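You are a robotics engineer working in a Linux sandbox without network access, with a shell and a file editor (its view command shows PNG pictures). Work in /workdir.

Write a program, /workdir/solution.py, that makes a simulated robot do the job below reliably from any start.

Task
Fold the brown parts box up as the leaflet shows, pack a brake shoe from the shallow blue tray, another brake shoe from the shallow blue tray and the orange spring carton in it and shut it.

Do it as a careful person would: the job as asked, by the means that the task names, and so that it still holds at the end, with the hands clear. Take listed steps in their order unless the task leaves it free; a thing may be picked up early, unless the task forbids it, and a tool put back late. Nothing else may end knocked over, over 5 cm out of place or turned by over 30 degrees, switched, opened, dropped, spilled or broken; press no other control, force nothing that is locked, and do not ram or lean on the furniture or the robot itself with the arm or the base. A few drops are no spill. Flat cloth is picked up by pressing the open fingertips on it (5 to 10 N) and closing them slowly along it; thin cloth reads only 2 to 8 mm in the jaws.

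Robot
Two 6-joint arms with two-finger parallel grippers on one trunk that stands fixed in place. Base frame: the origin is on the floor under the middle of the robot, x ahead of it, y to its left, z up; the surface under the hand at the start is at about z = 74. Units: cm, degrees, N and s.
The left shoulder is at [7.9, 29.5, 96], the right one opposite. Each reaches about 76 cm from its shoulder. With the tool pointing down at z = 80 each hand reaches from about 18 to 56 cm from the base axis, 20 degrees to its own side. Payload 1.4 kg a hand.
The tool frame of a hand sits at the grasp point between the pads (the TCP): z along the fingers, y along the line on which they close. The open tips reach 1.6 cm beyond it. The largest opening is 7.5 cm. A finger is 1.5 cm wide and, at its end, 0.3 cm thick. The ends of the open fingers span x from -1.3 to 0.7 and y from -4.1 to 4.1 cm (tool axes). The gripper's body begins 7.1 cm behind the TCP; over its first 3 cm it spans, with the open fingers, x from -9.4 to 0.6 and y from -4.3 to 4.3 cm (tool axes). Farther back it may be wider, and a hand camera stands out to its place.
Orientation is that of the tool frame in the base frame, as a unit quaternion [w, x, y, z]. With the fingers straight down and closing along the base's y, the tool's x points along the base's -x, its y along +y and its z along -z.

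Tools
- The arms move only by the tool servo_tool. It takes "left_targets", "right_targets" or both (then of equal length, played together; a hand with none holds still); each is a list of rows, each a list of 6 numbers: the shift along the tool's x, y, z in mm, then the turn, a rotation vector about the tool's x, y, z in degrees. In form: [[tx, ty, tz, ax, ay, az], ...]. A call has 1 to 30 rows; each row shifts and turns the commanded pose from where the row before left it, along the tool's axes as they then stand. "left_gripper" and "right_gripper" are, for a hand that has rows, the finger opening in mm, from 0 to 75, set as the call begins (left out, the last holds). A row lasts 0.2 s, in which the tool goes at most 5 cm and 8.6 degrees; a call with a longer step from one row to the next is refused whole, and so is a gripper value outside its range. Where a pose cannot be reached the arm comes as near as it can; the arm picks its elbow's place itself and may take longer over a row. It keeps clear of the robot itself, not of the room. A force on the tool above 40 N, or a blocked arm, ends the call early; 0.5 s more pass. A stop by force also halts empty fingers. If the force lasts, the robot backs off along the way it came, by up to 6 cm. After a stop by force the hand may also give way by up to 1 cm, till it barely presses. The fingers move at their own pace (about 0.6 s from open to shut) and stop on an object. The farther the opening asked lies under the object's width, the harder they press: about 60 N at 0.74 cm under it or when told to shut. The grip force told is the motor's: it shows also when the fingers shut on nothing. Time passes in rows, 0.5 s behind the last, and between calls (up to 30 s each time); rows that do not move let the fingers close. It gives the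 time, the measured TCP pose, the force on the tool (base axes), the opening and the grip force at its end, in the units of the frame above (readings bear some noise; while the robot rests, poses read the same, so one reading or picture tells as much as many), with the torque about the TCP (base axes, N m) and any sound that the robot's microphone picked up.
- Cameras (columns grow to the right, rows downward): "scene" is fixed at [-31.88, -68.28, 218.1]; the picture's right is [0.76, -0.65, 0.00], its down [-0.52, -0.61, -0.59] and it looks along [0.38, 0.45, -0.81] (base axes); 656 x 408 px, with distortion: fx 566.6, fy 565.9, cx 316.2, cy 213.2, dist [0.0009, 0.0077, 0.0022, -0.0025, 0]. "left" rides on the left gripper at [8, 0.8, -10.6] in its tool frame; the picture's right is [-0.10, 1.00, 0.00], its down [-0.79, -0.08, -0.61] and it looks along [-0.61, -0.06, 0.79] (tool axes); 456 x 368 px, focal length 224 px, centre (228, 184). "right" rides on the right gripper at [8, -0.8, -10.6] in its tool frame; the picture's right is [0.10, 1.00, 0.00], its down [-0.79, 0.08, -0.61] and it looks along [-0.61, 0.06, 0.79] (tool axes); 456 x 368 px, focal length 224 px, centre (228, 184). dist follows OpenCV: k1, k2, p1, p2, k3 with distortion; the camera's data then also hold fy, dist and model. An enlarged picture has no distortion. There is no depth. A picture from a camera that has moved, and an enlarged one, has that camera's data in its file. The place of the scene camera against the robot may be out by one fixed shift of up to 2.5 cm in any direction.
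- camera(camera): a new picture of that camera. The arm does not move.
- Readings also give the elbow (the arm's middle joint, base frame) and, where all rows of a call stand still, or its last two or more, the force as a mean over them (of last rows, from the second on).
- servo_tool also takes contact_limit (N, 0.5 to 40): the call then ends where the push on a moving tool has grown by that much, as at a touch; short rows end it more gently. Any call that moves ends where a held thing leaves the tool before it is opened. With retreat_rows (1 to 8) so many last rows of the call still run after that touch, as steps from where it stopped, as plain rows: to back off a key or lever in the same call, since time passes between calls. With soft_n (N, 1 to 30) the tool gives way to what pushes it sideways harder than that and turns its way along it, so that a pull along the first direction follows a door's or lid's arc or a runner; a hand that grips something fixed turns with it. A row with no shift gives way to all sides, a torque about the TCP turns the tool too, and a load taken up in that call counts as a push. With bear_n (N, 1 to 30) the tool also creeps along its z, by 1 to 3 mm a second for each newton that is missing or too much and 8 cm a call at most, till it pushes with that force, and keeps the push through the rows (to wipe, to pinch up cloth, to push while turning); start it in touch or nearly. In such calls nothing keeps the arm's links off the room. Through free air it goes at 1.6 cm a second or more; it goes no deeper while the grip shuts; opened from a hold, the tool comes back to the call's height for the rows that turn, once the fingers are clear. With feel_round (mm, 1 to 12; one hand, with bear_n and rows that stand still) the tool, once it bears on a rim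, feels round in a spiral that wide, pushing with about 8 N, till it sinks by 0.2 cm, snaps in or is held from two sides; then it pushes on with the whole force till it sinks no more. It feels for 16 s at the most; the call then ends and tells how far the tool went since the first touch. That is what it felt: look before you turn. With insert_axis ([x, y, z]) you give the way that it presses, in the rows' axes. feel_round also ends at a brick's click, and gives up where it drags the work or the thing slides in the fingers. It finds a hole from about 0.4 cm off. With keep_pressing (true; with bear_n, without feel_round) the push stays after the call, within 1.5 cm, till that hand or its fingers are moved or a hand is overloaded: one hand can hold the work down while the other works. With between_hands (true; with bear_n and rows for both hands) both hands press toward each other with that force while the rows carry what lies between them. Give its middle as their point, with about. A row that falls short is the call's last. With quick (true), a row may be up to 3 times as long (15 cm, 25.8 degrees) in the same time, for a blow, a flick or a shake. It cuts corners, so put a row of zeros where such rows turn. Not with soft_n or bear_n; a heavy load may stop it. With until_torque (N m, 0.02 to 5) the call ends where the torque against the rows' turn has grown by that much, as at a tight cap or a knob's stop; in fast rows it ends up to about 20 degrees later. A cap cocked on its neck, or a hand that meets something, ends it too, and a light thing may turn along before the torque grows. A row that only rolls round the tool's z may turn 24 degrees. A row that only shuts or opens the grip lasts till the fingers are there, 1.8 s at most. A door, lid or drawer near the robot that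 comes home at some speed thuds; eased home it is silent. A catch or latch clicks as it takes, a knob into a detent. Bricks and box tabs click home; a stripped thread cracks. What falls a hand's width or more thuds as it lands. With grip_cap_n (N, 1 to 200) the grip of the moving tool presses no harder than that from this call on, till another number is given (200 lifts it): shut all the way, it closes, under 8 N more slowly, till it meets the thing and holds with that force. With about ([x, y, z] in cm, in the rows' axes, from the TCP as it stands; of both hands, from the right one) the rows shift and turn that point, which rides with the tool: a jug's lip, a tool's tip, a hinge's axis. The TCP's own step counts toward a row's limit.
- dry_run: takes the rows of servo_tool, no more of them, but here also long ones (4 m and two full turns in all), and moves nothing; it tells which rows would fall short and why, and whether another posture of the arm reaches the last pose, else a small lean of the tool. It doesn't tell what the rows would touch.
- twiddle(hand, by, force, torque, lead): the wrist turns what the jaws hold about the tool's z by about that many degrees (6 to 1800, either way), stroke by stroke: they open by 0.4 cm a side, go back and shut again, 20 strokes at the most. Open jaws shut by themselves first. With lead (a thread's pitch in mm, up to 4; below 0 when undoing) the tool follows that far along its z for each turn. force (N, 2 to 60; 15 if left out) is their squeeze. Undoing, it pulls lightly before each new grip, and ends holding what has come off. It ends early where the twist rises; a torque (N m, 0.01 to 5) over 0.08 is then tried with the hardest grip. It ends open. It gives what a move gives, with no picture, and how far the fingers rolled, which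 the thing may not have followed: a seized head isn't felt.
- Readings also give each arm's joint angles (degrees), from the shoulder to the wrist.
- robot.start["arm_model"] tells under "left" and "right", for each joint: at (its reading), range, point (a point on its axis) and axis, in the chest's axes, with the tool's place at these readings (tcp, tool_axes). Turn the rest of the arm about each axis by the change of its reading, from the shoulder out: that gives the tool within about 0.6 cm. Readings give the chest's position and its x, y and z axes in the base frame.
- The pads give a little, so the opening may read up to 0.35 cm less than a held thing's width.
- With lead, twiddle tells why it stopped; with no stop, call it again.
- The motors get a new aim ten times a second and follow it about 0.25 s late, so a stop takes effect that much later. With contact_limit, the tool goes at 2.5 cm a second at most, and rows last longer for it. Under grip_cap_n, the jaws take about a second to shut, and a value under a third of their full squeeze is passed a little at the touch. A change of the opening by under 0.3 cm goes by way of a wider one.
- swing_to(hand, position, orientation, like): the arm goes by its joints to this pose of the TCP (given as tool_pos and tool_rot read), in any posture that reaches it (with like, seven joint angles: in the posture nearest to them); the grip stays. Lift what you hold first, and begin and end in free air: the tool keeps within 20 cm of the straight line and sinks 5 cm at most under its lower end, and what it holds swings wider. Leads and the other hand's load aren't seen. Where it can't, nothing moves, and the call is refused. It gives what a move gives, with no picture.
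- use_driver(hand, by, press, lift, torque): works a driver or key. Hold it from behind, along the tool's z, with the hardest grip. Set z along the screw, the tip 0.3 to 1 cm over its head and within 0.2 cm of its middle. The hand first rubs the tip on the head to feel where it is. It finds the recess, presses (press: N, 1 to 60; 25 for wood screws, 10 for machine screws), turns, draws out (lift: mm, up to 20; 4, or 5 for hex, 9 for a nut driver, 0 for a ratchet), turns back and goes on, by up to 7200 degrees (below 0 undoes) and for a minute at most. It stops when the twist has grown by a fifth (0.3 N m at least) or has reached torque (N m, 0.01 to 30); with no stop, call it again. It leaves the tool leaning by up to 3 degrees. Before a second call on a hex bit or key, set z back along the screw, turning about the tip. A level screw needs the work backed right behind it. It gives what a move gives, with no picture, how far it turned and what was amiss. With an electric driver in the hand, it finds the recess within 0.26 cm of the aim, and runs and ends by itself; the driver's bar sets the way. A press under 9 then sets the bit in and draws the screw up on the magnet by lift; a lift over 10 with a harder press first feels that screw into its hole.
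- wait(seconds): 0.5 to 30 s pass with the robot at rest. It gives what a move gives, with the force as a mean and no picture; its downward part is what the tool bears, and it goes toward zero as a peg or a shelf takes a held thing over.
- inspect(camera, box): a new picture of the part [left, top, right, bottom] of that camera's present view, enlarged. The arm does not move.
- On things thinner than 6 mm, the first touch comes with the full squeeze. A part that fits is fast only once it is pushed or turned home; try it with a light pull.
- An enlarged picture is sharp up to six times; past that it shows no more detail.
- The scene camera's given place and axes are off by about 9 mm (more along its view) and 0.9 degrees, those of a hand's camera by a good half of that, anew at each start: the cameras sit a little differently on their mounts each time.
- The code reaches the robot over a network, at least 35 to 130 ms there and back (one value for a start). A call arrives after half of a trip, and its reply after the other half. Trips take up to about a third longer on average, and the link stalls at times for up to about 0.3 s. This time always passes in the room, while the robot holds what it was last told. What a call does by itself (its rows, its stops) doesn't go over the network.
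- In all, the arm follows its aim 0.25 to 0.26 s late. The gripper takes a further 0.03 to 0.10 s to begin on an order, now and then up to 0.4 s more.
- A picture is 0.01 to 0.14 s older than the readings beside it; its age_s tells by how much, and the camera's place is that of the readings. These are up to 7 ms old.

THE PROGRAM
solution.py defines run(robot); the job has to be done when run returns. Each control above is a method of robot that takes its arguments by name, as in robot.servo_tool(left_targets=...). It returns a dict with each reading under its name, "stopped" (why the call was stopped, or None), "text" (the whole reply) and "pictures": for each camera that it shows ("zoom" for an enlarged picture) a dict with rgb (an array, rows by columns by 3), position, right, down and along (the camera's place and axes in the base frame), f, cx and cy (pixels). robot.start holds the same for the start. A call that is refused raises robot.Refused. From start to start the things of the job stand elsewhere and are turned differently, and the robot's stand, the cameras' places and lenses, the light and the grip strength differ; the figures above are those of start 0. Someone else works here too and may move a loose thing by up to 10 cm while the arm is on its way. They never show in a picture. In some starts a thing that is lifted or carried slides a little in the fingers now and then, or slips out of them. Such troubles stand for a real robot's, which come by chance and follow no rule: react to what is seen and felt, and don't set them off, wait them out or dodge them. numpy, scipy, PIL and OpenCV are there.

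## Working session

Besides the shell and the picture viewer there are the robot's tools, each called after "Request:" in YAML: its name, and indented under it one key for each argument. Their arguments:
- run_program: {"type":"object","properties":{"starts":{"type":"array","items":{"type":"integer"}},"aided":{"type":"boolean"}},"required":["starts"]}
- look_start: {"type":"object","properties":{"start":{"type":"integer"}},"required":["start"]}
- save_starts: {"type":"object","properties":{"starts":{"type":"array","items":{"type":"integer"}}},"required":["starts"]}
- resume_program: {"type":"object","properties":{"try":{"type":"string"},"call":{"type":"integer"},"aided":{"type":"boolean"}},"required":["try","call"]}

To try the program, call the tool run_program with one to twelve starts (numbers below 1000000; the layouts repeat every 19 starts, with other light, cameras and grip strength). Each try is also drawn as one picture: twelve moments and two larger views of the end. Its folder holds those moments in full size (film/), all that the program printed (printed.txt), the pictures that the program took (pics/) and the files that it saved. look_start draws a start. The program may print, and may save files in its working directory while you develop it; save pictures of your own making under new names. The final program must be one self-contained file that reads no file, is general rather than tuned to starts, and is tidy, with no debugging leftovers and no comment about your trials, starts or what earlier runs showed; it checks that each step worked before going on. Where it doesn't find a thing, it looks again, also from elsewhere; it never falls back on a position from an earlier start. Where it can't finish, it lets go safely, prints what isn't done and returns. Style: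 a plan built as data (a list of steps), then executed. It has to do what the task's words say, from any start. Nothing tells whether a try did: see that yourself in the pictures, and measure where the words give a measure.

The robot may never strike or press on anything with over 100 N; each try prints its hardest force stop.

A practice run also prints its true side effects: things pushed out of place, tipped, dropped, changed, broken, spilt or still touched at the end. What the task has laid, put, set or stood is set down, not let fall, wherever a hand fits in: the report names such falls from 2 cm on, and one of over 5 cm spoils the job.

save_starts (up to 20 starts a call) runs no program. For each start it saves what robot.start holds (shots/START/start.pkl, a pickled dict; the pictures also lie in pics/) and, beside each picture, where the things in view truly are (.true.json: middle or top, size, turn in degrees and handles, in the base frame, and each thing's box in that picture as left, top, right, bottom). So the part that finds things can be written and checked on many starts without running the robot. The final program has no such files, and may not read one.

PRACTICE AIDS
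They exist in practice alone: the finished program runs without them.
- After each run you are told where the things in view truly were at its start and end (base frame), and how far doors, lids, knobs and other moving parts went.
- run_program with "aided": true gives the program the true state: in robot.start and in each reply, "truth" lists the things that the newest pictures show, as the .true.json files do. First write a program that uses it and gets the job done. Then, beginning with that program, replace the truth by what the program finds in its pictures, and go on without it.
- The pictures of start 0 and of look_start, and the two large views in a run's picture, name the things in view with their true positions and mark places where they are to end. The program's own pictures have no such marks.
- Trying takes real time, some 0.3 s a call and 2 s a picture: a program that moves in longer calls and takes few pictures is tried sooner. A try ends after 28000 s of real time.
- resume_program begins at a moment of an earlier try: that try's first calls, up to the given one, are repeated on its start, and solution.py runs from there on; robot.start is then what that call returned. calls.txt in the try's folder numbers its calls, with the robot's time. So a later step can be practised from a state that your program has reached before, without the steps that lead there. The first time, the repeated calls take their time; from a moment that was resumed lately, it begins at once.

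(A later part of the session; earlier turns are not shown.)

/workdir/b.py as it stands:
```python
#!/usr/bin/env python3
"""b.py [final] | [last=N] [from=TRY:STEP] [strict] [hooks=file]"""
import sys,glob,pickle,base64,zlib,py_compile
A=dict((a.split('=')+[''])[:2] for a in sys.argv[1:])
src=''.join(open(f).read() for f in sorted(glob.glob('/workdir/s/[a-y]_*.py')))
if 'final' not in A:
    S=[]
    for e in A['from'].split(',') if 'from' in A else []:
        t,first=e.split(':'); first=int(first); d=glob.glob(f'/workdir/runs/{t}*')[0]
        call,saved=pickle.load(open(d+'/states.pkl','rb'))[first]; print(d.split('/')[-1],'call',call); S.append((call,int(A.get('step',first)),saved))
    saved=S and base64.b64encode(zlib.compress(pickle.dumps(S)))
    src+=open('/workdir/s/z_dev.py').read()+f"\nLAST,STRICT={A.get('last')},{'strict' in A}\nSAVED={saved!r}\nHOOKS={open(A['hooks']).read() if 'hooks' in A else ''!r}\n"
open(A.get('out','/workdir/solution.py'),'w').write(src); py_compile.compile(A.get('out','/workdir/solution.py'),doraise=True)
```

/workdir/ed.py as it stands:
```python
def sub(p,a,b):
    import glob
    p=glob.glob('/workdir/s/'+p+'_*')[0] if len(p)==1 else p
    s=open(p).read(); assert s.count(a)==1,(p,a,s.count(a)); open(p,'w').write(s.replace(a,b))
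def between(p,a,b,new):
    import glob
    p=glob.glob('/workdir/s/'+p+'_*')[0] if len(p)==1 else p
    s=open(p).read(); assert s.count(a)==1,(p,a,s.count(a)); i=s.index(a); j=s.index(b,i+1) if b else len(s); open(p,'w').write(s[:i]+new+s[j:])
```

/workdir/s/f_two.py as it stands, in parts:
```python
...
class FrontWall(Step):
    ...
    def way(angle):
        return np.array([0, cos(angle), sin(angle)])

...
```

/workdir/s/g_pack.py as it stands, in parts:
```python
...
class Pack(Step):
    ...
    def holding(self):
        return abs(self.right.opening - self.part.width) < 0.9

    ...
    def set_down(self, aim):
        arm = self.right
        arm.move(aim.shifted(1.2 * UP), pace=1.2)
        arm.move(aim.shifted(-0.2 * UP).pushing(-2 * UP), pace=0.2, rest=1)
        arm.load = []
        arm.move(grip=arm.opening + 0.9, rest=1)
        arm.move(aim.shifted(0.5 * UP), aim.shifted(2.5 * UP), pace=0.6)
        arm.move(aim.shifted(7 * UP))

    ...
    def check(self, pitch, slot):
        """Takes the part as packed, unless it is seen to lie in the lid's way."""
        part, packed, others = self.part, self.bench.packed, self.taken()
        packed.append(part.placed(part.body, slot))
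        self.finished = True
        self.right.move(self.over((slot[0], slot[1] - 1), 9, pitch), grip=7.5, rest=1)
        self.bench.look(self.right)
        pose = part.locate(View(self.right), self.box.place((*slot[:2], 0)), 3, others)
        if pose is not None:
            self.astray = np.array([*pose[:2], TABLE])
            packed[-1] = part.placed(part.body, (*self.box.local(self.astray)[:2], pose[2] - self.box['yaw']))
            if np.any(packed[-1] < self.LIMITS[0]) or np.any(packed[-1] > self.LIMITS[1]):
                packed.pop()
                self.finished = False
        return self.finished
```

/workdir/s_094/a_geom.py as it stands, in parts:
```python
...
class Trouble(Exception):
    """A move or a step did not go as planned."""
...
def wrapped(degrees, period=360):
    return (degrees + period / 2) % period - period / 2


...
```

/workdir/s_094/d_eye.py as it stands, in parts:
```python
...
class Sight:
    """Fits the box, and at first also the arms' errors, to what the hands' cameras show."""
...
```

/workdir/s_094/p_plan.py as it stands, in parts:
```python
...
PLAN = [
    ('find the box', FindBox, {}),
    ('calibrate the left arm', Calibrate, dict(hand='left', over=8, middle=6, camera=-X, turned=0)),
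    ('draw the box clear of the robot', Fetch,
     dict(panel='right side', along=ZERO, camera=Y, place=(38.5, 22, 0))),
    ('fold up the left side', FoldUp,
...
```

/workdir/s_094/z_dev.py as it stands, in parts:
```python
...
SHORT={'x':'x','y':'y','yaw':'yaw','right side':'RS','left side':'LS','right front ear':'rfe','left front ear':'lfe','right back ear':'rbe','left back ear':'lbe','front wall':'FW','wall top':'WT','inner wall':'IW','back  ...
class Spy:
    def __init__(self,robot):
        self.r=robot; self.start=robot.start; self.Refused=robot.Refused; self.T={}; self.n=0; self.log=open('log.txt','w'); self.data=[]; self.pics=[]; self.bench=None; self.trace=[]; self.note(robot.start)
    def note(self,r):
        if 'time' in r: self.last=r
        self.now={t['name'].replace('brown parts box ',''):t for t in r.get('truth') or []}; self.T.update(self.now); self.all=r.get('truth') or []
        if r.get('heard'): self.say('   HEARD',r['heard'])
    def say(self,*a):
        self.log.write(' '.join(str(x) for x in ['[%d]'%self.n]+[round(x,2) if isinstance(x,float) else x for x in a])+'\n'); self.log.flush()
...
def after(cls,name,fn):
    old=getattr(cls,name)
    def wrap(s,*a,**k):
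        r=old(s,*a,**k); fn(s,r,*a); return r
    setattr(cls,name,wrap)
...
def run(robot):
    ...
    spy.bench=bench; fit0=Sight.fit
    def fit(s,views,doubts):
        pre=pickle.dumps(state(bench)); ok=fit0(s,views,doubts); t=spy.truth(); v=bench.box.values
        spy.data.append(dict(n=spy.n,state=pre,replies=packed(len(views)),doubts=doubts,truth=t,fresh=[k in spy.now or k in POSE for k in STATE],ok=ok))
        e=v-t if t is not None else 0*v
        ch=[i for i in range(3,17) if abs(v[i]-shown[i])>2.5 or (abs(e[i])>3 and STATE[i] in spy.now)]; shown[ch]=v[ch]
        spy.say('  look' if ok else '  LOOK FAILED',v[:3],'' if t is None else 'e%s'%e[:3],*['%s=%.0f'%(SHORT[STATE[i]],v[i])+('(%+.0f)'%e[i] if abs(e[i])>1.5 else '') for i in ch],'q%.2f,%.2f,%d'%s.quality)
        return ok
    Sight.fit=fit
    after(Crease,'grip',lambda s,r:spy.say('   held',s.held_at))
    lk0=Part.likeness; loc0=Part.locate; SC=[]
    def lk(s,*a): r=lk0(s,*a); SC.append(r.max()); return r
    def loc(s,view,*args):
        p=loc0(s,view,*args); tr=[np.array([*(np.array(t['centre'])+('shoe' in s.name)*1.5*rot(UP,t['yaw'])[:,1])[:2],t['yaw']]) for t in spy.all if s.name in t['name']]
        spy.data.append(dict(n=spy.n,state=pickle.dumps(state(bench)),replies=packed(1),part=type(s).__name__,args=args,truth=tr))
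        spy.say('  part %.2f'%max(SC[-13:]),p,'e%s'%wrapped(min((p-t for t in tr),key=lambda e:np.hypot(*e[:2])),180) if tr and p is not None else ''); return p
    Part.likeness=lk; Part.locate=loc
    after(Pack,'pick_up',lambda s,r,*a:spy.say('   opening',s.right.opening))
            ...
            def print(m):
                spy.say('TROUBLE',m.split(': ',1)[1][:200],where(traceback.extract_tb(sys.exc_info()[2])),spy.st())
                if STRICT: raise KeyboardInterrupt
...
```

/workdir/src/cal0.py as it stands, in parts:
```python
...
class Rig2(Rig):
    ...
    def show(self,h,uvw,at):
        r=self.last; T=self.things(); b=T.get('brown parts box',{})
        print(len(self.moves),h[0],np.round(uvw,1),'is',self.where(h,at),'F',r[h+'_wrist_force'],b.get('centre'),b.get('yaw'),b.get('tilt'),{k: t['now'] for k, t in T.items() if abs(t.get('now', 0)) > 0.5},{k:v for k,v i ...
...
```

```bash
cd /workdir; cp -r s s_099; cat s/a_geom.py; sed -n 60,95p s/c_box.py; cat s/d_eye.py
```

```text
import contextlib
import functools
import itertools
import math
import re
from typing import NamedTuple

import cv2
import numpy as np
from scipy import spatial
from scipy.spatial.transform import Rotation

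X, Y, UP = np.eye(3)
ZERO = np.zeros(3)
TABLE = 74.0


class Trouble(Exception):
    """A move or a step did not go as planned."""


# ---------------------------------------------------------------- geometry

def sin(degrees):
    return math.sin(math.radians(degrees))


def cos(degrees):
    return math.cos(math.radians(degrees))


def unit(v):
    v = np.asarray(v, float)
    return v / np.linalg.norm(v)


def from_rotvec(degrees):
    return cv2.Rodrigues(np.radians(np.asarray(degrees, float)))[0]


def rotvec(matrix):
    return np.degrees(Rotation.from_matrix(matrix).as_rotvec())


def rot(axis, degrees):
    return from_rotvec(unit(axis) * degrees)


def axes_from(z, x):
    """Tool axes with the fingers along z and the camera's side as near to x as can be."""
    z = unit(z)
    x = unit(np.asarray(x, float) - z * np.dot(x, z))
    return np.column_stack([x, np.cross(z, x), z])


def wrapped(degrees, period=360):
    return (degrees + period / 2) % period - period / 2


# ---------------------------------------------------------------- kinematics

JOINT_RANGE = np.array([[-148, 173], [-88, 118], [2, 175], [-88, 88], [2, 178], [-118, 118]], float)
STIFFNESS = np.array([1.4, 1.4, 1.4, 0.175, 0.175, 0.175])    # N m a degree
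FRICTION_LAG = np.array([0.12, 0.28, 0.28, 0.25, 0.25, 0.12])  # degrees
FLEX = np.array([0, 0.05, 0.01, 0.32, 0.59, 0])                # unread degrees a N m
PLAY = np.array([0, 0.05, 0.28, 0.14, 0.05, 0.31])             # unread degrees
TRUNK_LEAN = from_rotvec([-0.03, -1.07, -0.2])
TRUNK_SHIFT = np.array([-0.07, 0, -0.17])
UPPER_ARM, FOREARM, ELBOW_BEND = 26.4, 25.224, math.atan2(6, 24.5)
SHELF = (16.75, 43, 80.2, 85.6)  # the shelf that bears the arms: front, half width, bottom, top

# The hand's shape, in the tool's frame.
TIP = np.array([-0.15, 0, 1.6])
CUBE = np.array(list(itertools.product((-1, 1), repeat=3)))
FINGER = np.array([(0.6, 0, 1.6), (0.6, 0.3, 1.6), (-0.9, 0, 1.6), (-0.9, 0.3, 1.6), (0.6, 0, -5.5), (0.6, 2.6, -4.8),
                   (-9.4, 0, -5.2), (-9.4, 2.8, -5.2), (0.6, 2.8, -7.3)])
PALM = CUBE * (5.05, 4.8, 1.8) + (-4.35, 0, -7.2)
WRIST = CUBE * (3.3, 3.3, 7) + (-4.4, 0, -14)
CAMERA = CUBE * (5, 2.5, 2.5) + (5.5, 0, -11.5)
HAND = np.vstack([PALM, WRIST, CAMERA])
# What the robot keeps clear of itself: middles and radii; y counts in half openings of the jaws.
BALLS = np.array([(8.2, 0, -12, 1.8), (-3.8, 0, -17, 2.7), (-7.5, 0, -7.9, 3.9), (-1.7, 0, -7.1, 3.7)]
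                 + [(x, side, z, radius) for side in (1, -1)
                    for x, z, radius in ((-7.5, -7.9, 3.4), (-1.7, -7.1, 3.2), (-0.55, -2.9, 1.8), (0, 1, 0.6))])


def arm_base(side):
    return np.array([6.0, 30.0 * side, 96.0])


def joints_for(side, position, axes):
    """The joint angles of a tool pose, and how far (cm) the arm is from being stretched out."""
    wrist = position - 4.40 * axes[:, 0] - 16.62 * axes[:, 2] - arm_base(side)
    yaw = math.atan2(wrist[1], wrist[0])
    out, across = np.array([math.cos(yaw), math.sin(yaw), 0]), np.array([-math.sin(yaw), math.cos(yaw), 0])
    z = axes[:, 2]
    pitch = math.atan2(z @ out, z[2]) % (2 * math.pi)
    link = out * math.sin(pitch) + UP * math.cos(pitch)
    normal = out * math.cos(pitch) - UP * math.sin(pitch)
    sway = math.asin(np.clip(z @ across, -1, 1))
    roll = math.atan2(axes[:, 0] @ np.cross(z, normal), axes[:, 0] @ normal)
    end = wrist - 7.41 * link
    ahead, above = end @ out - 2.0, end[2]
    span = math.hypot(ahead, above)
    bend = math.acos(np.clip((span ** 2 - UPPER_ARM ** 2 - FOREARM ** 2) / (2 * UPPER_ARM * FOREARM), -1, 1))
    shoulder = math.atan2(ahead, above) - math.atan2(FOREARM * math.sin(bend), UPPER_ARM + FOREARM * math.cos(bend))
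    elbow = bend + ELBOW_BEND
    q = np.degrees([-side * yaw, shoulder, elbow, pitch - shoulder - elbow, math.pi / 2 + side * sway, -side * roll])
    return q, UPPER_ARM + FOREARM - span


class Chain:
    """An arm at given joint angles."""

    def __init__(self, side, q):
        yaw, shoulder, elbow, nod, sway, roll = np.radians(
            [-side * q[0], q[1], q[2], q[3], side * (q[4] - 90), -side * q[5]])
        out, across = np.array([math.cos(yaw), math.sin(yaw), 0]), np.array([-math.sin(yaw), math.cos(yaw), 0])

        def lean(angle):
            return out * math.sin(angle) + UP * math.cos(angle)

        link, normal = lean(shoulder + elbow + nod), lean(shoulder + elbow + nod + math.pi / 2)
        z = link * math.cos(sway) + across * math.sin(sway)
        x = normal * math.cos(roll) + np.cross(z, normal) * math.sin(roll)
        p = np.cumsum([arm_base(side), 2.0 * out, UPPER_ARM * lean(shoulder),
                       FOREARM * lean(shoulder + elbow - ELBOW_BEND), 7.41 * link, ZERO], axis=0)
        self.side, self.points = side, p
        self.hinges = np.array([-side * UP, across, across, across, -side * normal, -side * z])
        self.position = p[5] + 4.40 * x + 16.62 * z
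        self.axes = np.column_stack([x, np.cross(z, x), z])
        self.masses = [(1.15, (p[1] + p[2]) / 2), (0.69, p[2] + 0.73 * (p[3] - p[2])),
                       (0.46, p[3] + 6 * link - 4 * normal), (0.37, p[5]), (0.95, p[5] + 7 * z + 0.5 * x)]

    def torques(self, aim):
        """The joint torques (N m) that make the tool push and twist as `aim` asks."""
        levers = self.position + self.axes @ aim.at - self.points
        return np.cross(self.hinges, levers) @ aim.force / 100 + self.hinges @ aim.twist

    def clearance(self, opening):
        """How far the hand and wrist are from the robot's shelf and shoulder."""
        middles = np.vstack([self.position + BALLS[:, :3] * (1, opening / 2, 1) @ self.axes.T, self.points[3]])
        x, y, z = middles.T
        beyond = np.array([x - SHELF[0], np.abs(y) - SHELF[1], np.maximum(SHELF[2] - z, z - SHELF[3])])
        shelf = np.linalg.norm(np.maximum(beyond, 0), axis=0) + np.minimum(beyond.max(axis=0), 0)
        shoulder = np.linalg.norm(middles - arm_base(self.side), axis=1) - 7
        return np.min(np.minimum(shelf, shoulder) - np.append(BALLS[:, 3], 4.2))

    def weight(self):
        torque = np.zeros(6)
        for count, (mass, centre) in enumerate(self.masses, 2):
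            lever, hinge = centre - self.points[:count], self.hinges[:count]
            torque[:count] += 0.0981 * mass * (lever[:, 0] * hinge[:, 1] - lever[:, 1] * hinge[:, 0])
        return torque

    return [name] + lineage(PANELS[name].parent) if name else []


class Blank:
    """The flat blank as a map of its panels, and points along their rims."""
    SCALE, CORNER, SPACING = 25, np.array([-15.2, -20.6]), 0.5

    def __init__(self):
        self.map = np.full((57 * self.SCALE, 31 * self.SCALE), 255, np.uint8)
        shapes = [(index, panel.outline, index) for index, panel in enumerate(PANELS.values())]
        shapes += [(0, SLOT, 255), (0, mirrored(SLOT), 255)]
        for _, outline, label in shapes:
            corners = ((np.array(outline) - self.CORNER) * self.SCALE - 0.5) * 16
            cv2.fillPoly(self.map, [corners.astype(np.int32)], label, shift=4)
        rims = []
        for index, outline, _ in shapes:
            for start, end in zip(np.array(outline), np.roll(outline, -1, axis=0)):
                count = int(np.linalg.norm(end - start) / self.SPACING)
                for share in (np.arange(count) + 0.5) / max(count, 1):
                    point = np.append(start + (end - start) * share, CARD / 2)
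                    out = np.cross(np.append(unit(end - start), 0), UP)
                    rims.append((index, point, -out if self.panel_at(point + 0.1 * out) == index else out))
        self.owner, self.points, self.outs = map(np.array, zip(*rims))
        self.cut = self.panel_at(self.points + 0.1 * self.outs) == 255
        self.moves = np.array([[key in POSE or key in lineage(name) for key in STATE] for name in PANELS])[self.owner]
        self.solids = [np.array([(u, v, w) for u, v in panel.outline for w in (0, CARD)]) for panel in PANELS.values()]

    def panel_at(self, points):
        cells = np.clip((points[..., :2] - self.CORNER) * self.SCALE, 0, np.array(self.map.shape[::-1]) - 1).astype(int)
        return self.map[cells[..., 1], cells[..., 0]]


BLANK = Blank()


class Shape:


# ---------------------------------------------------------------- seeing

CAMERA_MOUNT = {'left': ((7.97, 0.785, -10.68), (-28.47, -31.37, 91.78)),
                'right': ((7.95, -0.786, -10.71), (-30.56, -27.71, 81.11))}
CARD_COLOUR = (1.195, 1, 0.737)
JOINT_SCATTER = np.array([0.08, 0.08, 0.1, 0.2, 0.2, 0.2])  # degrees that the arm's model leaves open


def sample(picture, spots):
    """The picture's values at `spots` (rows by columns by 2), and zero outside it."""
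    return cv2.remap(picture, spots.astype(np.float32), None, cv2.INTER_LINEAR) if spots.size else spots[..., 0]


class View:
    """A new picture of a hand's camera, or of a `part` of it, and what its pixels show."""

    def __init__(self, arm, part=None, clutter=()):
        reply = arm.robot.inspect(camera=arm.name, box=part) if part else arm.robot.camera(camera=arm.name)
        picture = reply['pictures']['zoom' if part else arm.name]
        offset, turn = CAMERA_MOUNT[arm.name]
        axes = from_rotvec(rotvec(np.column_stack([picture[key] for key in ('right', 'down', 'along')]))) @ from_rotvec(turn).T
        arm.read = picture['position'] - axes @ offset, axes
        self.arm, self.joints, self.clutter = arm, arm.joints(arm.aim), clutter
        self.focal, self.centre = picture['f'], np.array([picture['cx'], picture['cy']]) - 0.5
        self.rgb = cv2.GaussianBlur(np.asarray(picture['rgb'], np.float32), (0, 0), 0.7)
        self.size = self.rgb.shape[:2]
        self.place(arm.errors)

    def pose(self, errors):
        position, axes = self.arm.pose_at(self.joints, errors)
        offset, turn = CAMERA_MOUNT[self.arm.name]
        return position + axes @ (offset + errors[9:12]), axes @ from_rotvec(errors[12:]) @ from_rotvec(turn)

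    def place(self, errors):
        self.position, self.axes = self.pose(errors)

    def sway(self):
        """The camera's shift and turn for a change in each of the arm's errors."""
        position, axes = self.pose(self.arm.errors)
        poses = [self.pose(self.arm.errors + change) for change in 0.01 * np.eye(15)]
        return 100 * np.array([[*(p - position), *np.radians(rotvec(a @ axes.T))] for p, a in poses]).T

    def project(self, points):
        seen = (points - self.position) @ self.axes
        return seen[..., :2] / np.maximum(seen[..., 2:], 1.0) * self.focal + self.centre

    def rays(self, spots):
        return (spots - self.centre) / self.focal @ self.axes[:, :2].T + self.axes[:, 2]

    def on_level(self, spots, height):
        rays = self.rays(spots)
        return self.position + rays * (height - self.position[2]) / np.minimum(rays[..., 2:], -0.01)

    def slopes(self, points, ways):
        """How far the points' pictures move along `ways` as the points move, and as the arm's errors change."""
        seen = (points - self.position) @ self.axes
        tilt = -np.sum(ways * seen[:, :2], axis=1) / seen[:, 2]
        gradients = np.column_stack([ways, tilt]) @ self.axes.T * self.focal / seen[:, 2:]
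        return gradients, -np.column_stack([gradients, np.cross(points - self.position, gradients)]) @ self.sway

    def cover(self, solids):
        mask = np.zeros(self.size, np.uint8)
        for solid in solids:
            if ((solid - self.position) @ self.axes[:, 2]).max() > 1:
                cv2.fillConvexPoly(mask, cv2.convexHull((self.project(solid) * 16).astype(np.int32)), 1, shift=4)
        return mask

    def free(self):
        """1 where neither the robot nor the solids of `clutter` are in the way."""
        solids = list(self.clutter)
        for arm in (self.arm, self.arm.other):
            position, axes = arm.pose_at(arm.joints(arm.aim), arm.errors)
            parts = [(FINGER + Y * arm.opening / 2) * (1, side, 1) for side in (1, -1)] + [PALM - 0.9 * UP] + arm.load
            if arm is not self.arm:
                parts += [WRIST, CAMERA]
                joints = Chain(arm.side, arm.joints()).points
                solids += [np.vstack([CUBE * 5 + a, CUBE * 5 + b]) for a, b in zip(joints[2:4], joints[3:5])]
            solids += [position + part @ axes.T for part in parts]
        hidden = self.cover(solids)
        for height in (SHELF[2], SHELF[3] + 4):
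            points = self.on_level(np.indices(self.size[::-1]).T, min(height, self.position[2]))
            hidden[(points[..., 0] < SHELF[0] + 2) & (np.abs(points[..., 1]) < SHELF[1] + 4)] = 1
        return 1 - cv2.dilate(hidden, np.ones((11, 11))).astype(np.float32)

    def colours(self):
        """Red, green and blue without the camera's cast; till that is known from the card, the gripper counts as grey."""
        body = self.rgb[-45:-10, 170:290].mean(axis=(0, 1)) + 2
        return cv2.split((self.rgb + 2) * (body[1] / body if self.arm.balance is None else self.arm.balance))

    def learn_cast(self, shape):
        inside = cv2.erode(self.cover(shape.solids()), np.ones((15, 15))) * self.free > 0
        if self.arm.balance is None and inside.sum() > 8000:
            cast = (np.median(self.rgb[inside], axis=0) + 2) / CARD_COLOUR
            self.arm.balance = np.float32(cast[1] / cast)

    def tint(self):
        """How much a pixel leans to red rather than blue, and to green rather than either."""
        red, green, blue = np.log(self.colours)
        return red - blue, green - (red + blue) / 2

    def card(self):
        """From 1 for card to -1 for anything else, and 0 where the robot is in the way."""
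        warm, green = self.tint
        off_hue = np.abs(green - 0.11 * warm) - 0.07 - 0.09 * warm
        typical = np.median(np.append(warm[(warm > 0.33) & (off_hue < 0) & (self.free > 0)], [0.46] * 500))
        return np.clip(np.minimum((warm - min(typical, 0.58) + 0.17) / 0.11, -off_hue / 0.04), -1, 1) * self.free

    def flutes(self):
        """Up to 1 on the dark flutes that show in the card's cut edges."""
        dark = cv2.morphologyEx(np.log(self.colours[0] + 10), cv2.MORPH_BLACKHAT, np.ones((7, 7)))
        near_card = cv2.dilate(self.card, np.ones((5, 5))) > 0
        return np.tanh(cv2.GaussianBlur(dark * near_card * self.free, (0, 0), 1.2) / 0.3)

    def rims(self, shape):
        """The rim points that make the box's outline and those whose cut edge shows: numbers, places, ways out."""
        sight = self.position - shape.points
        distance = np.linalg.norm(sight, axis=1)
        facing, flat = (np.sum(sight * way, axis=1) / distance for way in (shape.outs, shape.normals))
        points = shape.points + shape.normals * (np.sign(flat) * (facing < 0) * CARD / 2)[:, None]
        spots = self.project(points)
        ways = (self.project(points + 0.1 * np.cross(shape.normals, shape.outs)) - spots) @ [[0, 1], [-1, 0]]
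        ways *= (np.sign(flat) / (np.linalg.norm(ways, axis=1) + 1e-9))[:, None]
        seen = np.flatnonzero((sample(self.free, spots[None])[0] > 0.99) & (sight @ self.axes[:, 2] < -5))
        beyond = [shape.reach(self.position, self.rays(spots[seen] + gap * ways[seen])) for gap in (1.5, 4)]
        cut = seen[BLANK.cut[seen] & (facing * CARD * self.focal / distance > 1.2)[seen]]
        cut = cut[(points[cut, 2] > TABLE + 1) & (shape.reach(self.position, -sight[cut]) > 1 - 0.3 / distance[cut])]
        return seen[np.isinf(beyond).all(axis=0)], cut, points, ways

    def mismatch(self, shape):
        """Less, the more card the shape covers and the more flutes lie on its cut edges."""
        _, cut, points, _ = self.rims(shape)
        lengths = BLANK.SPACING * self.focal / np.linalg.norm(points[cut] - self.position, axis=1)
        flutes = (sample(self.flutes, self.project(points[cut])[None])[0] - 0.3) @ lengths
        return -(float(np.sum(self.card[self.cover(shape.solids()) > 0])) + 4 * flutes) / 40

    def edges(self, shape, span):
        """Seeks the rims up to `span` pixels from where they should be: their numbers, places, ways out and offsets."""
        outline, cut, points, ways = self.rims(shape)
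        steps = np.arange(-span, span + 1.0)

        def across(picture, which, offsets):
            return sample(picture, self.project(points[which])[:, None] + ways[which, None] * offsets[..., None])

        fall = sum(across(self.card, outline, steps - gap) - across(self.card, outline, steps + gap)
                   for gap in (0.5, 1.5, 2.5, 3.5)) / 8
        best = np.argmax(fall - 0.2 * (steps / span) ** 2, axis=1)
        brown = across(self.colours[0] - 1.08 * self.colours[2], outline, steps[best, None] + np.arange(-3, 4))
        share = np.clip((brown - brown[:, -1:]) / np.maximum(brown[:, :1] - brown[:, -1:], 3), -0.2, 1.2)
        sharp = np.take_along_axis(fall, best[:, None], 1)[:, 0] > 0.6
        offsets = (steps[best] - 3.5 + share.sum(axis=1))[sharp]

        cut = np.setdiff1d(cut, outline)
        dark = across(self.flutes, cut, steps) - 0.2 * (steps / span) ** 2
        nearby = steps[np.argmax(dark, axis=1), None] + np.arange(-2, 3)
        weights = across(self.flutes, cut, nearby) ** 4 + 1e-9
        fluted = dark.max(axis=1, initial=0) > 0.35
        which = np.concatenate([outline[sharp], cut[fluted]])
        return which, points[which], ways[which], np.append(offsets, np.average(nearby, 1, weights)[fluted])

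    def agreement(self, shape):
        """The share of card in what the shape covers, the share of its outline that is seen, and that outline's length."""
        covered = self.card[cv2.erode(self.cover(shape.solids()), np.ones((3, 3))) * self.free > 0]
        outline, (which, _, _, offsets) = self.rims(shape)[0], self.edges(shape, 4)
        return np.array([np.sum(covered > -0.5), covered.size, np.isin(which[np.abs(offsets) < 2], outline).sum(), outline.size])


class Sight:
    """Fits the box, and at first also the arms' errors, to what the hands' cameras show."""
    ARM_DOUBTS = np.array([0.45] * 3 + [2.2] * 3 + [0.4, 0.4, 0.25] + [0.5] * 3 + [0.35, 0.35, 1.0])

    def __init__(self, box, arms):
        self.box, self.arms = box, arms
        self.places = {arm.name: len(STATE) + 15 * index + np.arange(15) for index, arm in enumerate(arms)}
        self.spread = np.diag(np.concatenate([box.doubts, self.ARM_DOUBTS, self.ARM_DOUBTS]) ** 2)

    def belief(self):
        return np.concatenate([self.box.values] + [arm.errors for arm in self.arms])

    def believe(self, values, spread):
        self.box.values, self.box.doubts = values[:len(STATE)], np.zeros(len(STATE))
        self.spread = spread[:len(self.spread), :len(self.spread)]
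        for arm in self.arms:
            arm.errors = values[self.places[arm.name]]

    def settle(self):
        """Takes the arms' errors as known from now on."""
        self.spread[len(STATE):] = self.spread[:, len(STATE):] = 0

    def fingertips(self, arm):
        """Finds how the camera sits on the hand from where the open fingertips show in front of the card."""
        view = View(arm, [114, 92, 342, 276])
        position, axes = arm.pose_at(view.joints, arm.errors)
        points, offsets = [], []
        for side in (1, -1):
            points += [position + axes @ (0.61, side * (arm.opening / 2 + 0.15), 1.5)] * 2
            spot = view.project(points[-1])
            finger = view.cover([position + (FINGER + Y * arm.opening / 2) * (1, side, 1) @ axes.T])
            near = cv2.getRectSubPix(view.rgb.max(axis=2), (201, 201), tuple(spot.round()))
            likeness = cv2.matchTemplate(np.log(near + 5), cv2.getRectSubPix(np.float32(finger), (61, 61), tuple(spot.round())),
                                         cv2.TM_CCOEFF_NORMED)
            least, _, (left, top), _ = cv2.minMaxLoc(likeness)
            window = near[top + 10:top + 51, left + 15:left + 46]
            dark = np.uint8(window < np.percentile(window, (3, 70)).mean())
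            rows, columns = np.nonzero(cv2.morphologyEx(dark, cv2.MORPH_OPEN, np.ones((3, 3))))
            if least > -0.74 or not rows.size or rows.min() == 0:
                raise Trouble(f'the {arm.name} fingertips do not show')
            offsets += list(spot.round() - spot + (left - 85 + columns[rows < rows.min() + 4].mean(), top - 90 + rows.min()))
        slopes = np.zeros((4, len(self.spread)))
        slopes[:, self.places[arm.name][9:]] = view.slopes(np.array(points), np.vstack([np.eye(2)] * 2))[1][:, 9:]
        gain = self.spread @ slopes.T @ np.linalg.inv(slopes @ self.spread @ slopes.T + 0.8 ** 2 * np.eye(4))
        self.believe(self.belief() + gain @ offsets, self.spread - gain @ slopes @ self.spread)

    @staticmethod
    def search(views, start, doubts):
        """Tries other values for what is in much doubt, in ever finer steps; gives the best and their mismatch."""
        def cost(values):
            shape = Shape(values)
            return sum(view.mismatch(shape) for view in views) + np.log1p(((values - start) / (doubts + 0.01)) ** 2).sum()

        best, least = start, cost(start)
        moves = [(index, step * (1, 1, 3)[index], 2) for step in (4, 2, 1, 0.5) for index in range(3) if step < doubts[0]]
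        folds = [(index, 4, int(doubts[index] * 0.6)) for index in range(3, len(STATE)) if doubts[index] > 5]
        for index, step, count in moves + folds + moves[-6:]:
            for values in best + np.outer(np.arange(-count, count + 1) * step, np.eye(len(STATE))[index]):
                mismatch = cost(values) if possible(values)[index] == values[index] else least
                if mismatch < least:
                    best, least = values, mismatch
        return best, least

    def refine(self, views, start, doubts):
        """Moves the rims onto the edges in the views, weighed against what was believed; gives values and spread."""
        size = len(self.spread)
        prior = np.append(self.belief(), np.zeros(6 * len(views)))
        spread = np.diag(np.concatenate([doubts, np.zeros(30), *[JOINT_SCATTER] * len(views)]) ** 2)
        loose = np.append(self.box.loose, np.ones(30))
        spread[:size, :size] += self.spread * np.outer(loose, loose)
        values = np.concatenate([start, prior[len(STATE):]])
        for span in (30, 20, 12, 8, 5, 4, 4, 0):
            for index, view in enumerate(views):
                view.place(values[self.places[view.arm.name]] + np.append(values[size + 6 * index:][:6], np.zeros(9)))
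            if not span:
                break
            shape, normal, pull = Shape(values), 0, 0
            for index, view in enumerate(views):
                which, points, ways, offsets = view.edges(shape, span)
                gradients, by_errors = view.slopes(points, ways)
                slopes = np.zeros((len(which), len(prior)))
                slopes[:, :len(STATE)] = shape.slopes(which, gradients)
                slopes[:, self.places[view.arm.name]] = by_errors
                slopes[:, size + 6 * index:size + 6 * index + 6] = by_errors[:, :6]
                weighed = slopes.T / (2 + 2 * (5 * offsets / span) ** 2)
                normal, pull = normal + weighed @ slopes, pull + weighed @ (offsets + slopes @ (values - prior))
            narrowed = np.linalg.solve(np.eye(len(prior)) + spread @ normal, spread)
            values = possible(prior + narrowed @ pull)
        return values, narrowed

    def fit(self, views, doubts):
        """Takes up what the views show, if the box's model can be made to agree with them."""
        values, spread = self.refine(views, self.search(views, self.box.values, doubts)[0], doubts)
        card, covered, found, outline = sum(view.agreement(Shape(values)) for view in views)
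        self.quality = card / (covered + 1), found / (outline + 1), found
        agrees = card > 0.9 * covered and found > 0.6 * outline and found > 25
        if agrees:
            self.believe(values, spread)
            for view in views:
                view.learn_cast(Shape(values))
        return agrees
```

```bash
cd /workdir; sed -n 200,340p s/e_job.py
```

```text
                            self.camera, TIP + Y * self.outer * finger, -down * UP - inward * self.out)

    def tips(self):
        offset = self.box.local(self.left.present(self.left.aim).point) - self.spot
        return offset @ self.out, offset[2]

    def hover(self):
        self.bench.hover(self.left, lambda: self.aim(1, 9), grip=6.5)

    def stroke(self):
        """Pins the crease with one fingertip, clamps the panel's edge with the other and rolls the edge up."""
        arm, aim, angle = self.left, self.aim, max(self.box[self.panel], 0)
        squeeze, push, inward, drop = (14, 16, 2.5, next(self.drops)) if angle < 10 else (11, 13, 0, 0.18)
        span, top = self.depth * cos(angle), min(50, 78 - angle)
        start = -math.degrees(drop / span)
        while top > 25 and arm.room(*[aim(out, up, top, -span / 2, 10) for out, up in ((0.1, 0.25), (-1, -3))], grip=span) < 2:
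            top -= 1
        arm.move(aim(span / 2, 1.2 + self.depth * sin(angle), start), grip=span + 1.6)
        arm.move(aim(span / 2, 0.7, start), pace=1)
        arm.move(aim(span / 2, 0.12, start, down=3), pace=0.12, rest=1)
        arm.move(grip=span - 0.1)
        arm.move(aim(0.1, 0.25, start, -arm.opening / 2, push, inward), pace=1)
        arm.move(grip=arm.opening - 0.7, cap=squeeze, rest=1)
        inner = -arm.opening / 2
        self.box.expect(self.panel, angle + 15, 12)
        arm.move(*[aim(0.1, 0.25, tilt, inner, min(push + 2, 7.5 / sin(tilt)), inward * max(0, 1 - tilt / 30))
                   for tilt in np.linspace(2, top, 5)], pace=0.9)
        self.wait(self.dwell)
        arm.move(aim(0.1, 0.25, top - 24, inner, 13), pace=1.4)
        arm.move(aim(0.1, 0.45, top - 24, inner), grip=arm.opening + 0.35)
        arm.move(aim(span / 2 - 1.5, self.depth + 1, top - 34), grip=span + 1)

    def grip(self):
        """Shuts the jaws on a panel that stands off the table, which sets it upright between them."""
        arm, angle = self.left, self.box[self.panel]
        height = np.interp(angle, (36, 48, 62), (0.8, 1.1, 1.7))
        edge, inner = self.depth * cos(angle), height * cos(angle)
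        arm.move(self.aim((edge + inner) / 2, self.depth + 1.2), grip=abs(edge - inner) + 2.4)
        arm.move(self.aim((edge + inner) / 2, height * sin(angle) + 0.2), pace=1.5)
        self.box.expect(self.panel, max(angle, 50), 10)
        if angle < 56:
            arm.move(grip=0, cap=26, rest=4)
        if angle >= 48 or arm.opening < 1.2:
            arm.move(grip=0, rest=1)
        if arm.opening > 1.2:
            raise Trouble(f'the jaws did not shut on the {self.panel}')
        self.held_at = self.tips()[1] - CARD / 2

    def carry(self, place, **bounds):
        """Draws the box over the table by the gripped panel."""
        for key, value, doubt in zip(POSE, self.bench.allowed(place, **bounds), (1.5, 1.5, 5)):
            self.box.expect(key, value, doubt)
        self.left.move(self.aim(0, self.held_at + 0.25), pace=1.5)

    def roll(self, peak, moment, seconds):
        """Turns the gripped panel about its crease to `peak` and back; the box slides to where the wrist allows that."""
        def turned(tilt, down, twist, slide):
            aim = self.aim(slide - self.held_at * sin(tilt), CARD / 2 + self.held_at * cos(tilt), tilt, down=down)
            return aim._replace(twist=self.box.way(np.cross(self.out, UP)) * twist)

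        top, slide = peak - 90, 0
        for _ in range(2 * self.slide):
            if self.left.solve(turned(top + 6, 5, moment, slide))[1] < 1:
                slide += 0.5 * (self.left.clearance(*[turned(top * share, 5, moment, slide + 0.5) for share in (0.6, 1)]) > 0.7)
        while top > 20 and self.left.solve(turned(top, 9 * moment, moment, slide))[1] < 1:
            top -= 1
        self.box.expect(self.panel, max(self.box[self.panel], SET * (top + 90)), 12)
        self.box.doubt(POSE, 1.5)
        for name, panel in PANELS.items():
            if panel.parent == self.panel:
                self.box.expect(name, min(self.box[name], -0.33 * top), 8)
            elif panel.parent == PANELS[self.panel].parent and panel.out[0] == -self.out[0] and self.box[name] > 8:
                self.box.doubt([name], 10)
        self.left.move(*[turned(top * share, 2 + (9 * moment - 2) * share ** 2, moment * (0.25 + 0.75 * share),
                                slide * min(1, 1.8 * share)) for share in np.linspace(0, 1, 10)[1:]], pace=1.4, rest=1)
        self.wait(seconds)
        self.left.move(*[turned(top * share, 2 + 2 * share, 0.4 * share, slide * min(1, 1.8 * share))
                         for share in np.linspace(1, 0, 9)[1:]], pace=1.5)

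    def release(self):
        self.left.move(self.aim(0, self.held_at + 0.5), self.aim(0, 8), grip=3, pace=1.5)


class Crack(Crease):
    """Breaks a crease in, so that its panel stands off the table."""
    least = GRIPPABLE

    def done(self):
        return self.box[self.panel] >= self.least

    def act(self):
        self.hover()
        for _ in range(5):
            if self.box[self.panel] < self.least:
                self.stroke()
                self.hover()


class Fetch(Crack):
    """Draws the box by a panel to a `place`, if its left side lies too near the robot."""

    def done(self):
        return self.finished or self.box.place((*PANELS['left side'].crease, 0))[0] > 28.5

    def act(self):
        super().act()
        if super().done():
            self.grip()
            self.carry(self.place)
            self.release()
            self.hover()
            self.finished = True


class FoldUp(Crease):
    """Folds a panel so far over that it springs back to upright."""
    peak, least = 154, 86

    def done(self):
        return self.box[self.panel] >= self.least

    def act(self):
        self.hover()
        for _ in range(10):
            if self.done():
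                return
            if self.box[self.panel] < GRIPPABLE:
                self.stroke()
            else:
                self.grip()
                self.carry(self.place, nearer=8)
                if 1.2 < self.held_at < 2.3:
                    self.roll(self.peak, self.moment, 8)
                    self.least = max(self.least - 4, 78)
                else:
                    self.roll(118, 0.4, 0.5)
                self.carry(self.leave)
                self.release()
            self.hover()
```

```bash
cd /workdir; python3 - <<'E'
from ed import *
sub('d',"        self.quality = card / (covered + 1), found / (outline + 1), found\n","")
sub('z',"'q%.2f,%.2f,%d'%s.quality)","'q%.2f,%.2f,%d'%(lambda a,b,c,d:(a/(b+1),c/(d+1),c))(*sum(AG[-len(views):])))")
sub('z',"    Sight.fit=fit\n","    Sight.fit=fit; AG=[]; after(View,'agreement',lambda s,r,*a:AG.append(r))\n")
sub('a',"import contextlib\n",'''"""Folds the parts box, packs two brake shoes and the spring carton into it and shuts it.

A model of the box is fitted to what the hands' cameras show. The steps of PLAN work from that model,
and each is checked by sight or by feel before the next begins. Units: cm, degrees, N and s.
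"""
import contextlib
''')
sub('g',"""pace=0.2, rest=1)
        arm.load = []
""","""pace=0.2, rest=1)
        if not self.holding():
            raise Trouble(f'the {self.part.name} is not in the jaws')
        arm.load = []
""")
sub('g','"""Takes the part as packed, unless it is seen to lie in the lid\'s way."""','"""Looks where the part has come to lie in the box; False if it is in the lid\'s way."""')
E
./b.py final out=/tmp/final.py; python3 -m pyflakes /tmp/final.py; python3 - <<'E'
import re,collections
s=open('/tmp/final.py').read(); code=re.sub(r'""".*?"""|#.*?\n','',s,flags=re.S); c=collections.Counter(re.findall(r'[A-Za-z_]\w*',code))
print([n for n in set(re.findall(r'(?:def|class) (\w+)',code)+re.findall(r'(\w+) = ',code)) if c[n]==1], max(map(len,s.split('\n'))), len(s.split('\n')))
E
grep -n "self.reply\|\.height()\|wrapped" s/[a-y]*; python3 fake.py "[0]"; ./b.py
```

```text
['__getitem__', 'wrapped', 'run'] 136 1801
s/a_geom.py:61:def wrapped(degrees, period=360):
s/e_job.py:73:        height = self.box.height() + 5
0 465 10 91 91 8 92 92 
python3.13: No module named pyflakes
```

```bash
cd /workdir; python3 - <<'E'
from ed import *
w='''def wrapped(degrees, period=360):
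    return (degrees + period / 2) % period - period / 2


'''
sub('a',w,'')
sub('z','class Spy:',w+'class Spy:')
E
grep -c wrapped lib.py; ./b.py
```

```text
0
```

Request:
run_program:
  starts: [96,98,99,100,101,102,104,105,107,108,109,112]
  aided: true

```text
start 96: the program ran to its end; ended at 1207 s after 614 calls; force stops 0; side effects: none; picture: runs/100_start96/film.png
truly, at the start (base frame, cm): brown parts box middle [30.0, 16.0, 74.1], turned -7.0 degrees; brake shoe middle [42.9, -17.6, 75.4], turned -99.0 degrees; brown parts box inside top [30.1, 16.2, 74.3], turned -7.0 degrees; brake shoe middle [33.6, -15.6, 75.4], turned -106.0 degrees; orange spring carton middle [24.4, -13.6, 75.4], turned -106.0 degrees; shallow blue tray middle [33.7, -15.6, 74.5], turned -102.0 degrees; brown parts box inner wall middle [27.9, -1.3, 74.1], turned to -0.0 degrees (shut 90.0, open 0.0); brown parts box wall top middle [28.3, 1.5, 74.1], turned to -0.0 degrees (shut 90.0, open 0.0); brown parts box front wall middle [28.6, 4.4, 74.1], turned to -0.0 degrees (shut 90.0, open 0.0); brown parts box right front ear middle [40.7, 2.9, 74.1], turned to -0.0 degrees (shut 90.0, open 0.0); brown parts box left front ear middle [16.5, 5.9, 74.1], turned to -0.0 degrees (shut 90.0, open 0.0); brown parts box left side middle [17.9, 17.5, 74.1], turned to 0.0 degrees (shut 90.0, open 0.0); brown parts box right side middle [42.2, 14.5, 74.1], turned to 0.0 degrees (shut 90.0, open 0.0); brown parts box back wall middle [31.5, 27.7, 74.1], turned to -0.0 degrees (shut 90.0, open 0.0); brown parts box left back ear middle [19.4, 29.1, 74.1], turned to 0.0 degrees (shut 90.0, open 0.0); brown parts box right back ear middle [43.6, 26.1, 74.1],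 turned to 0.0 degrees (shut 90.0, open 0.0)
truly, at the end (base frame, cm): brown parts box middle [33.7, 14.0, 74.1], turned -4.0 degrees; brown parts box inside top [33.7, 14.1, 74.3], turned -4.0 degrees; brown parts box back wall middle [34.3, 23.2, 76.7], turned to 87.7 degrees (shut 90.0, open 0.0); brown parts box lid middle [33.8, 14.7, 78.9], turned to 94.5 degrees (shut 90.0, open 0.0); shallow blue tray middle [33.7, -15.6, 74.5], turned -102.0 degrees; brown parts box left lid wing middle [24.6, 15.0, 76.9], turned to 89.5 degrees (shut 90.0, open 0.0); brown parts box left side middle [24.1, 14.6, 76.7], turned to 89.6 degrees (shut 90.0, open 0.0); brown parts box right side middle [43.4, 13.4, 76.7], turned to 89.6 degrees (shut 90.0, open 0.0); brown parts box wall top middle [33.2, 5.1, 79.3], turned to 86.6 degrees (shut 90.0, open 0.0); brown parts box front wall middle [33.2, 4.8, 76.7], turned to 89.4 degrees (shut 90.0, open 0.0); brown parts box inner wall middle [33.2, 5.5, 76.8], turned to 92.6 degrees (shut 90.0, open 0.0); brown parts box left front ear middle [26.5, 5.6, 76.7], turned to 89.6 degrees (shut 90.0, open 0.0); brown parts box right front ear middle [39.9, 4.7, 76.7], turned to 89.6 degrees (shut 90.0, open 0.0); box leaflet middle [68.5, 8.7, 87.3], turned -96.0 degrees; green t-shirt middle [30.5, -53.3, 79.3], its own corners (two of the hem, then the upper outer ends) [[37.1, -52.4, 74.6], [35.9, -49.8, 74.5], [39.2, -53.5, 74.5], [32.7, -42.7, 79.8]], the middle of its top edge [27.3, -49.6, 84.7], 11% lying open
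truly, parts that move: brown parts box inner wall turns from 90 (shut) to 0 (open) degrees: -0 at the start, -0 to 123.8 on the way, 92.6 at the end; brown parts box wall top turns from 90 (shut) to 0 (open) degrees: -0 at the start, -0.6 to 88.2 on the way, 86.6 at the end; brown parts box front wall turns from 90 (shut) to 0 (open) degrees: -0 at the start, -2.5 to 90.6 on the way, 89.4 at the end; brown parts box right front ear turns from 90 (shut) to 0 (open) degrees: -0 at the start, -49 to 147.7 on the way, 89.6 at the end; brown parts box left front ear turns from 90 (shut) to 0 (open) degrees: -0 at the start, -37.7 to 133.4 on the way, 89.6 at the end; brown parts box left side turns from 90 (shut) to 0 (open) degrees: 0 at the start, -0.2 to 150.4 on the way, 89.6 at the end; brown parts box right side turns from 90 (shut) to 0 (open) degrees: 0 at the start, 0 to 153.4 on the way, 89.6 at the end; brown parts box back wall turns from 90 (shut) to 0 (open) degrees: -0 at the start, -0.6 to 90.5 on the way, 87.7 at the end

start 98: the program ran to its end; ended at 1215 s after 624 calls; force stops 1, the hardest at 40 N; side effects: none; picture: runs/100_start98/film.png
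truly, at the start (base frame, cm): brown parts box middle [34.9, 12.5, 74.1], turned -13.0 degrees; brake shoe middle [39.2, -22.7, 75.4], turned -96.0 degrees; brown parts box inside top [35.0, 12.6, 74.3], turned -13.0 degrees; brake shoe middle [48.7, -23.0, 75.4], turned -89.0 degrees; orange spring carton middle [29.7, -22.3, 75.4], turned -96.0 degrees; brown parts box front wall middle [32.2, 1.1, 74.1], turned to -0.0 degrees (shut 90.0, open 0.0); brown parts box wall top middle [31.6, -1.7, 74.1], turned to -0.0 degrees (shut 90.0, open 0.0); brown parts box left side middle [23.0, 15.3, 74.1], turned to 0.0 degrees (shut 90.0, open 0.0); brown parts box inner wall middle [30.9, -4.5, 74.1], turned to -0.0 degrees (shut 90.0, open 0.0); brown parts box left front ear middle [20.3, 3.9, 74.1], turned to -0.0 degrees (shut 90.0, open 0.0); brown parts box right side middle [46.8, 9.7, 74.1], turned to 0.0 degrees (shut 90.0, open 0.0); brown parts box right front ear middle [44.1, -1.8, 74.1], turned to -0.0 degrees (shut 90.0, open 0.0); brown parts box back wall middle [37.6, 23.9, 74.1], turned to -0.0 degrees (shut 90.0, open 0.0); brown parts box left back ear middle [25.8, 26.7, 74.1], turned to 0.0 degrees (shut 90.0, open 0.0); shallow blue tray middle [39.2, -22.7, 74.5], turned -92.0 degrees; brown parts box right back ear middle [49.5, 21.0, 74.1], turned to 0.0 degrees (shut 90.0, open 0.0)
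truly, at the end (base frame, cm): brown parts box middle [35.0, 13.8, 74.1], turned -4.0 degrees; brown parts box inside top [35.0, 14.0, 74.3], turned -4.0 degrees; brown parts box back wall middle [35.6, 23.1, 76.7], turned to 87.7 degrees (shut 90.0, open 0.0); brown parts box lid middle [35.0, 14.5, 78.9], turned to 94.5 degrees (shut 90.0, open 0.0); brown parts box left lid wing middle [25.8, 14.9, 76.9], turned to 89.6 degrees (shut 90.0, open 0.0); shallow blue tray middle [39.2, -22.7, 74.5], turned -92.0 degrees; brown parts box left side middle [25.3, 14.5, 76.7], turned to 89.6 degrees (shut 90.0, open 0.0); brown parts box right side middle [44.6, 13.1, 76.7], turned to 89.6 degrees (shut 90.0, open 0.0); brown parts box wall top middle [34.4, 5.0, 79.3], turned to 83.2 degrees (shut 90.0, open 0.0); brown parts box front wall middle [34.3, 4.7, 76.7], turned to 89.5 degrees (shut 90.0, open 0.0); brown parts box inner wall middle [34.4, 5.4, 76.8], turned to 95.9 degrees (shut 90.0, open 0.0); brown parts box left front ear middle [27.6, 5.5, 76.7], turned to 89.6 degrees (shut 90.0, open 0.0); brown parts box right front ear middle [41.1, 4.5, 76.7], turned to 89.6 degrees (shut 90.0, open 0.0); box leaflet middle [68.7, 18.8, 87.3], turned -81.0 degrees
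truly, parts that move: brown parts box front wall turns from 90 (shut) to 0 (open) degrees: -0 at the start, -2.1 to 90.6 on the way, 89.5 at the end; brown parts box wall top turns from 90 (shut) to 0 (open) degrees: -0 at the start, -0.7 to 83.9 on the way, 83.2 at the end; brown parts box left side turns from 90 (shut) to 0 (open) degrees: 0 at the start, 0 to 150.2 on the way, 89.6 at the end; brown parts box inner wall turns from 90 (shut) to 0 (open) degrees: -0 at the start, -0 to 126.8 on the way, 95.9 at the end; brown parts box left front ear turns from 90 (shut) to 0 (open) degrees: -0 at the start, -36.9 to 133.6 on the way, 89.6 at the end; brown parts box right side turns from 90 (shut) to 0 (open) degrees: 0 at the start, 0 to 152.7 on the way, 89.6 at the end; brown parts box right front ear turns from 90 (shut) to 0 (open) degrees: -0 at the start, -46.7 to 147.9 on the way, 89.6 at the end; brown parts box back wall turns from 90 (shut) to 0 (open) degrees: -0 at the start, -1.3 to 90.5 on the way, 87.7 at the end

start 99: the program ran to its end; ended at 1314 s after 651 calls; force stops 1, the hardest at 40 N; side effects: none; picture: runs/100_start99/film.png
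truly, at the start (base frame, cm): brown parts box middle [35.9, 16.4, 74.1], turned -12.0 degrees; brake shoe middle [27.2, -23.4, 75.4], turned 88.0 degrees; brown parts box inside top [36.0, 16.6, 74.3], turned -12.0 degrees; brake shoe middle [36.7, -24.3, 75.4], turned 81.0 degrees; orange spring carton middle [46.1, -25.1, 75.4], turned 81.0 degrees; shallow blue tray middle [36.6, -24.3, 74.5], turned 85.0 degrees; brown parts box left front ear middle [21.6, 7.4, 74.1], turned to -0.0 degrees (shut 90.0, open 0.0); brown parts box left side middle [24.0, 18.9, 74.1], turned to 0.0 degrees (shut 90.0, open 0.0); brown parts box front wall middle [33.6, 4.9, 74.1], turned to -0.0 degrees (shut 90.0, open 0.0); brown parts box wall top middle [33.0, 2.1, 74.1], turned to -0.0 degrees (shut 90.0, open 0.0); brown parts box inner wall middle [32.4, -0.7, 74.1], turned to -0.0 degrees (shut 90.0, open 0.0); brown parts box left back ear middle [26.4, 30.3, 74.1], turned to 0.0 degrees (shut 90.0, open 0.0); brown parts box right front ear middle [45.5, 2.4, 74.1], turned to -0.0 degrees (shut 90.0, open 0.0); brown parts box back wall middle [38.3, 27.9, 74.1], turned to -0.0 degrees (shut 90.0, open 0.0); brown parts box right side middle [47.9, 13.9, 74.1], turned to 0.0 degrees (shut 90.0, open 0.0); green t-shirt middle [30.5, -53.3, 79.3], its own corners (two of the hem, then the upper outer ends) [[37.1, -52.4, 74.6], [35.9, -49.8, 74.5], [39.2, -53.5, 74.5], [32.7, -42.7, 79.8]], the middle of its top edge [27.3, -49.6, 84.7], 11% lying open
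truly, at the end (base frame, cm): brown parts box middle [35.0, 13.6, 74.1], turned -4.0 degrees; brown parts box inside top [35.0, 13.7, 74.3], turned -4.0 degrees; brown parts box back wall middle [35.6, 22.8, 76.7], turned to 87.7 degrees (shut 90.0, open 0.0); brown parts box lid middle [35.0, 14.3, 78.9], turned to 94.5 degrees (shut 90.0, open 0.0); brown parts box left lid wing middle [25.8, 14.6, 76.9], turned to 89.6 degrees (shut 90.0, open 0.0); shallow blue tray middle [36.6, -24.3, 74.5], turned 85.0 degrees; brown parts box left side middle [25.4, 14.2, 76.7], turned to 89.6 degrees (shut 90.0, open 0.0); brown parts box right side middle [44.6, 12.9, 76.7], turned to 89.6 degrees (shut 90.0, open 0.0); brown parts box wall top middle [34.4, 4.7, 79.3], turned to 82.1 degrees (shut 90.0, open 0.0); brown parts box front wall middle [34.4, 4.4, 76.7], turned to 89.5 degrees (shut 90.0, open 0.0); brown parts box inner wall middle [34.4, 5.1, 76.8], turned to 97.1 degrees (shut 90.0, open 0.0); brown parts box left front ear middle [27.7, 5.2, 76.7], turned to 89.6 degrees (shut 90.0, open 0.0); box leaflet middle [64.6, 7.6, 87.3], turned -92.0 degrees; green t-shirt middle [30.5, -53.3, 79.3], its own corners (two of the hem, then the upper outer ends) [[37.1, -52.4, 74.6], [35.9, -49.8, 74.5], [39.2, -53.5, 74.5], [32.7, -42.7, 79.8]], the middle of its top edge [27.3, -49.6, 84.7], 11% lying open
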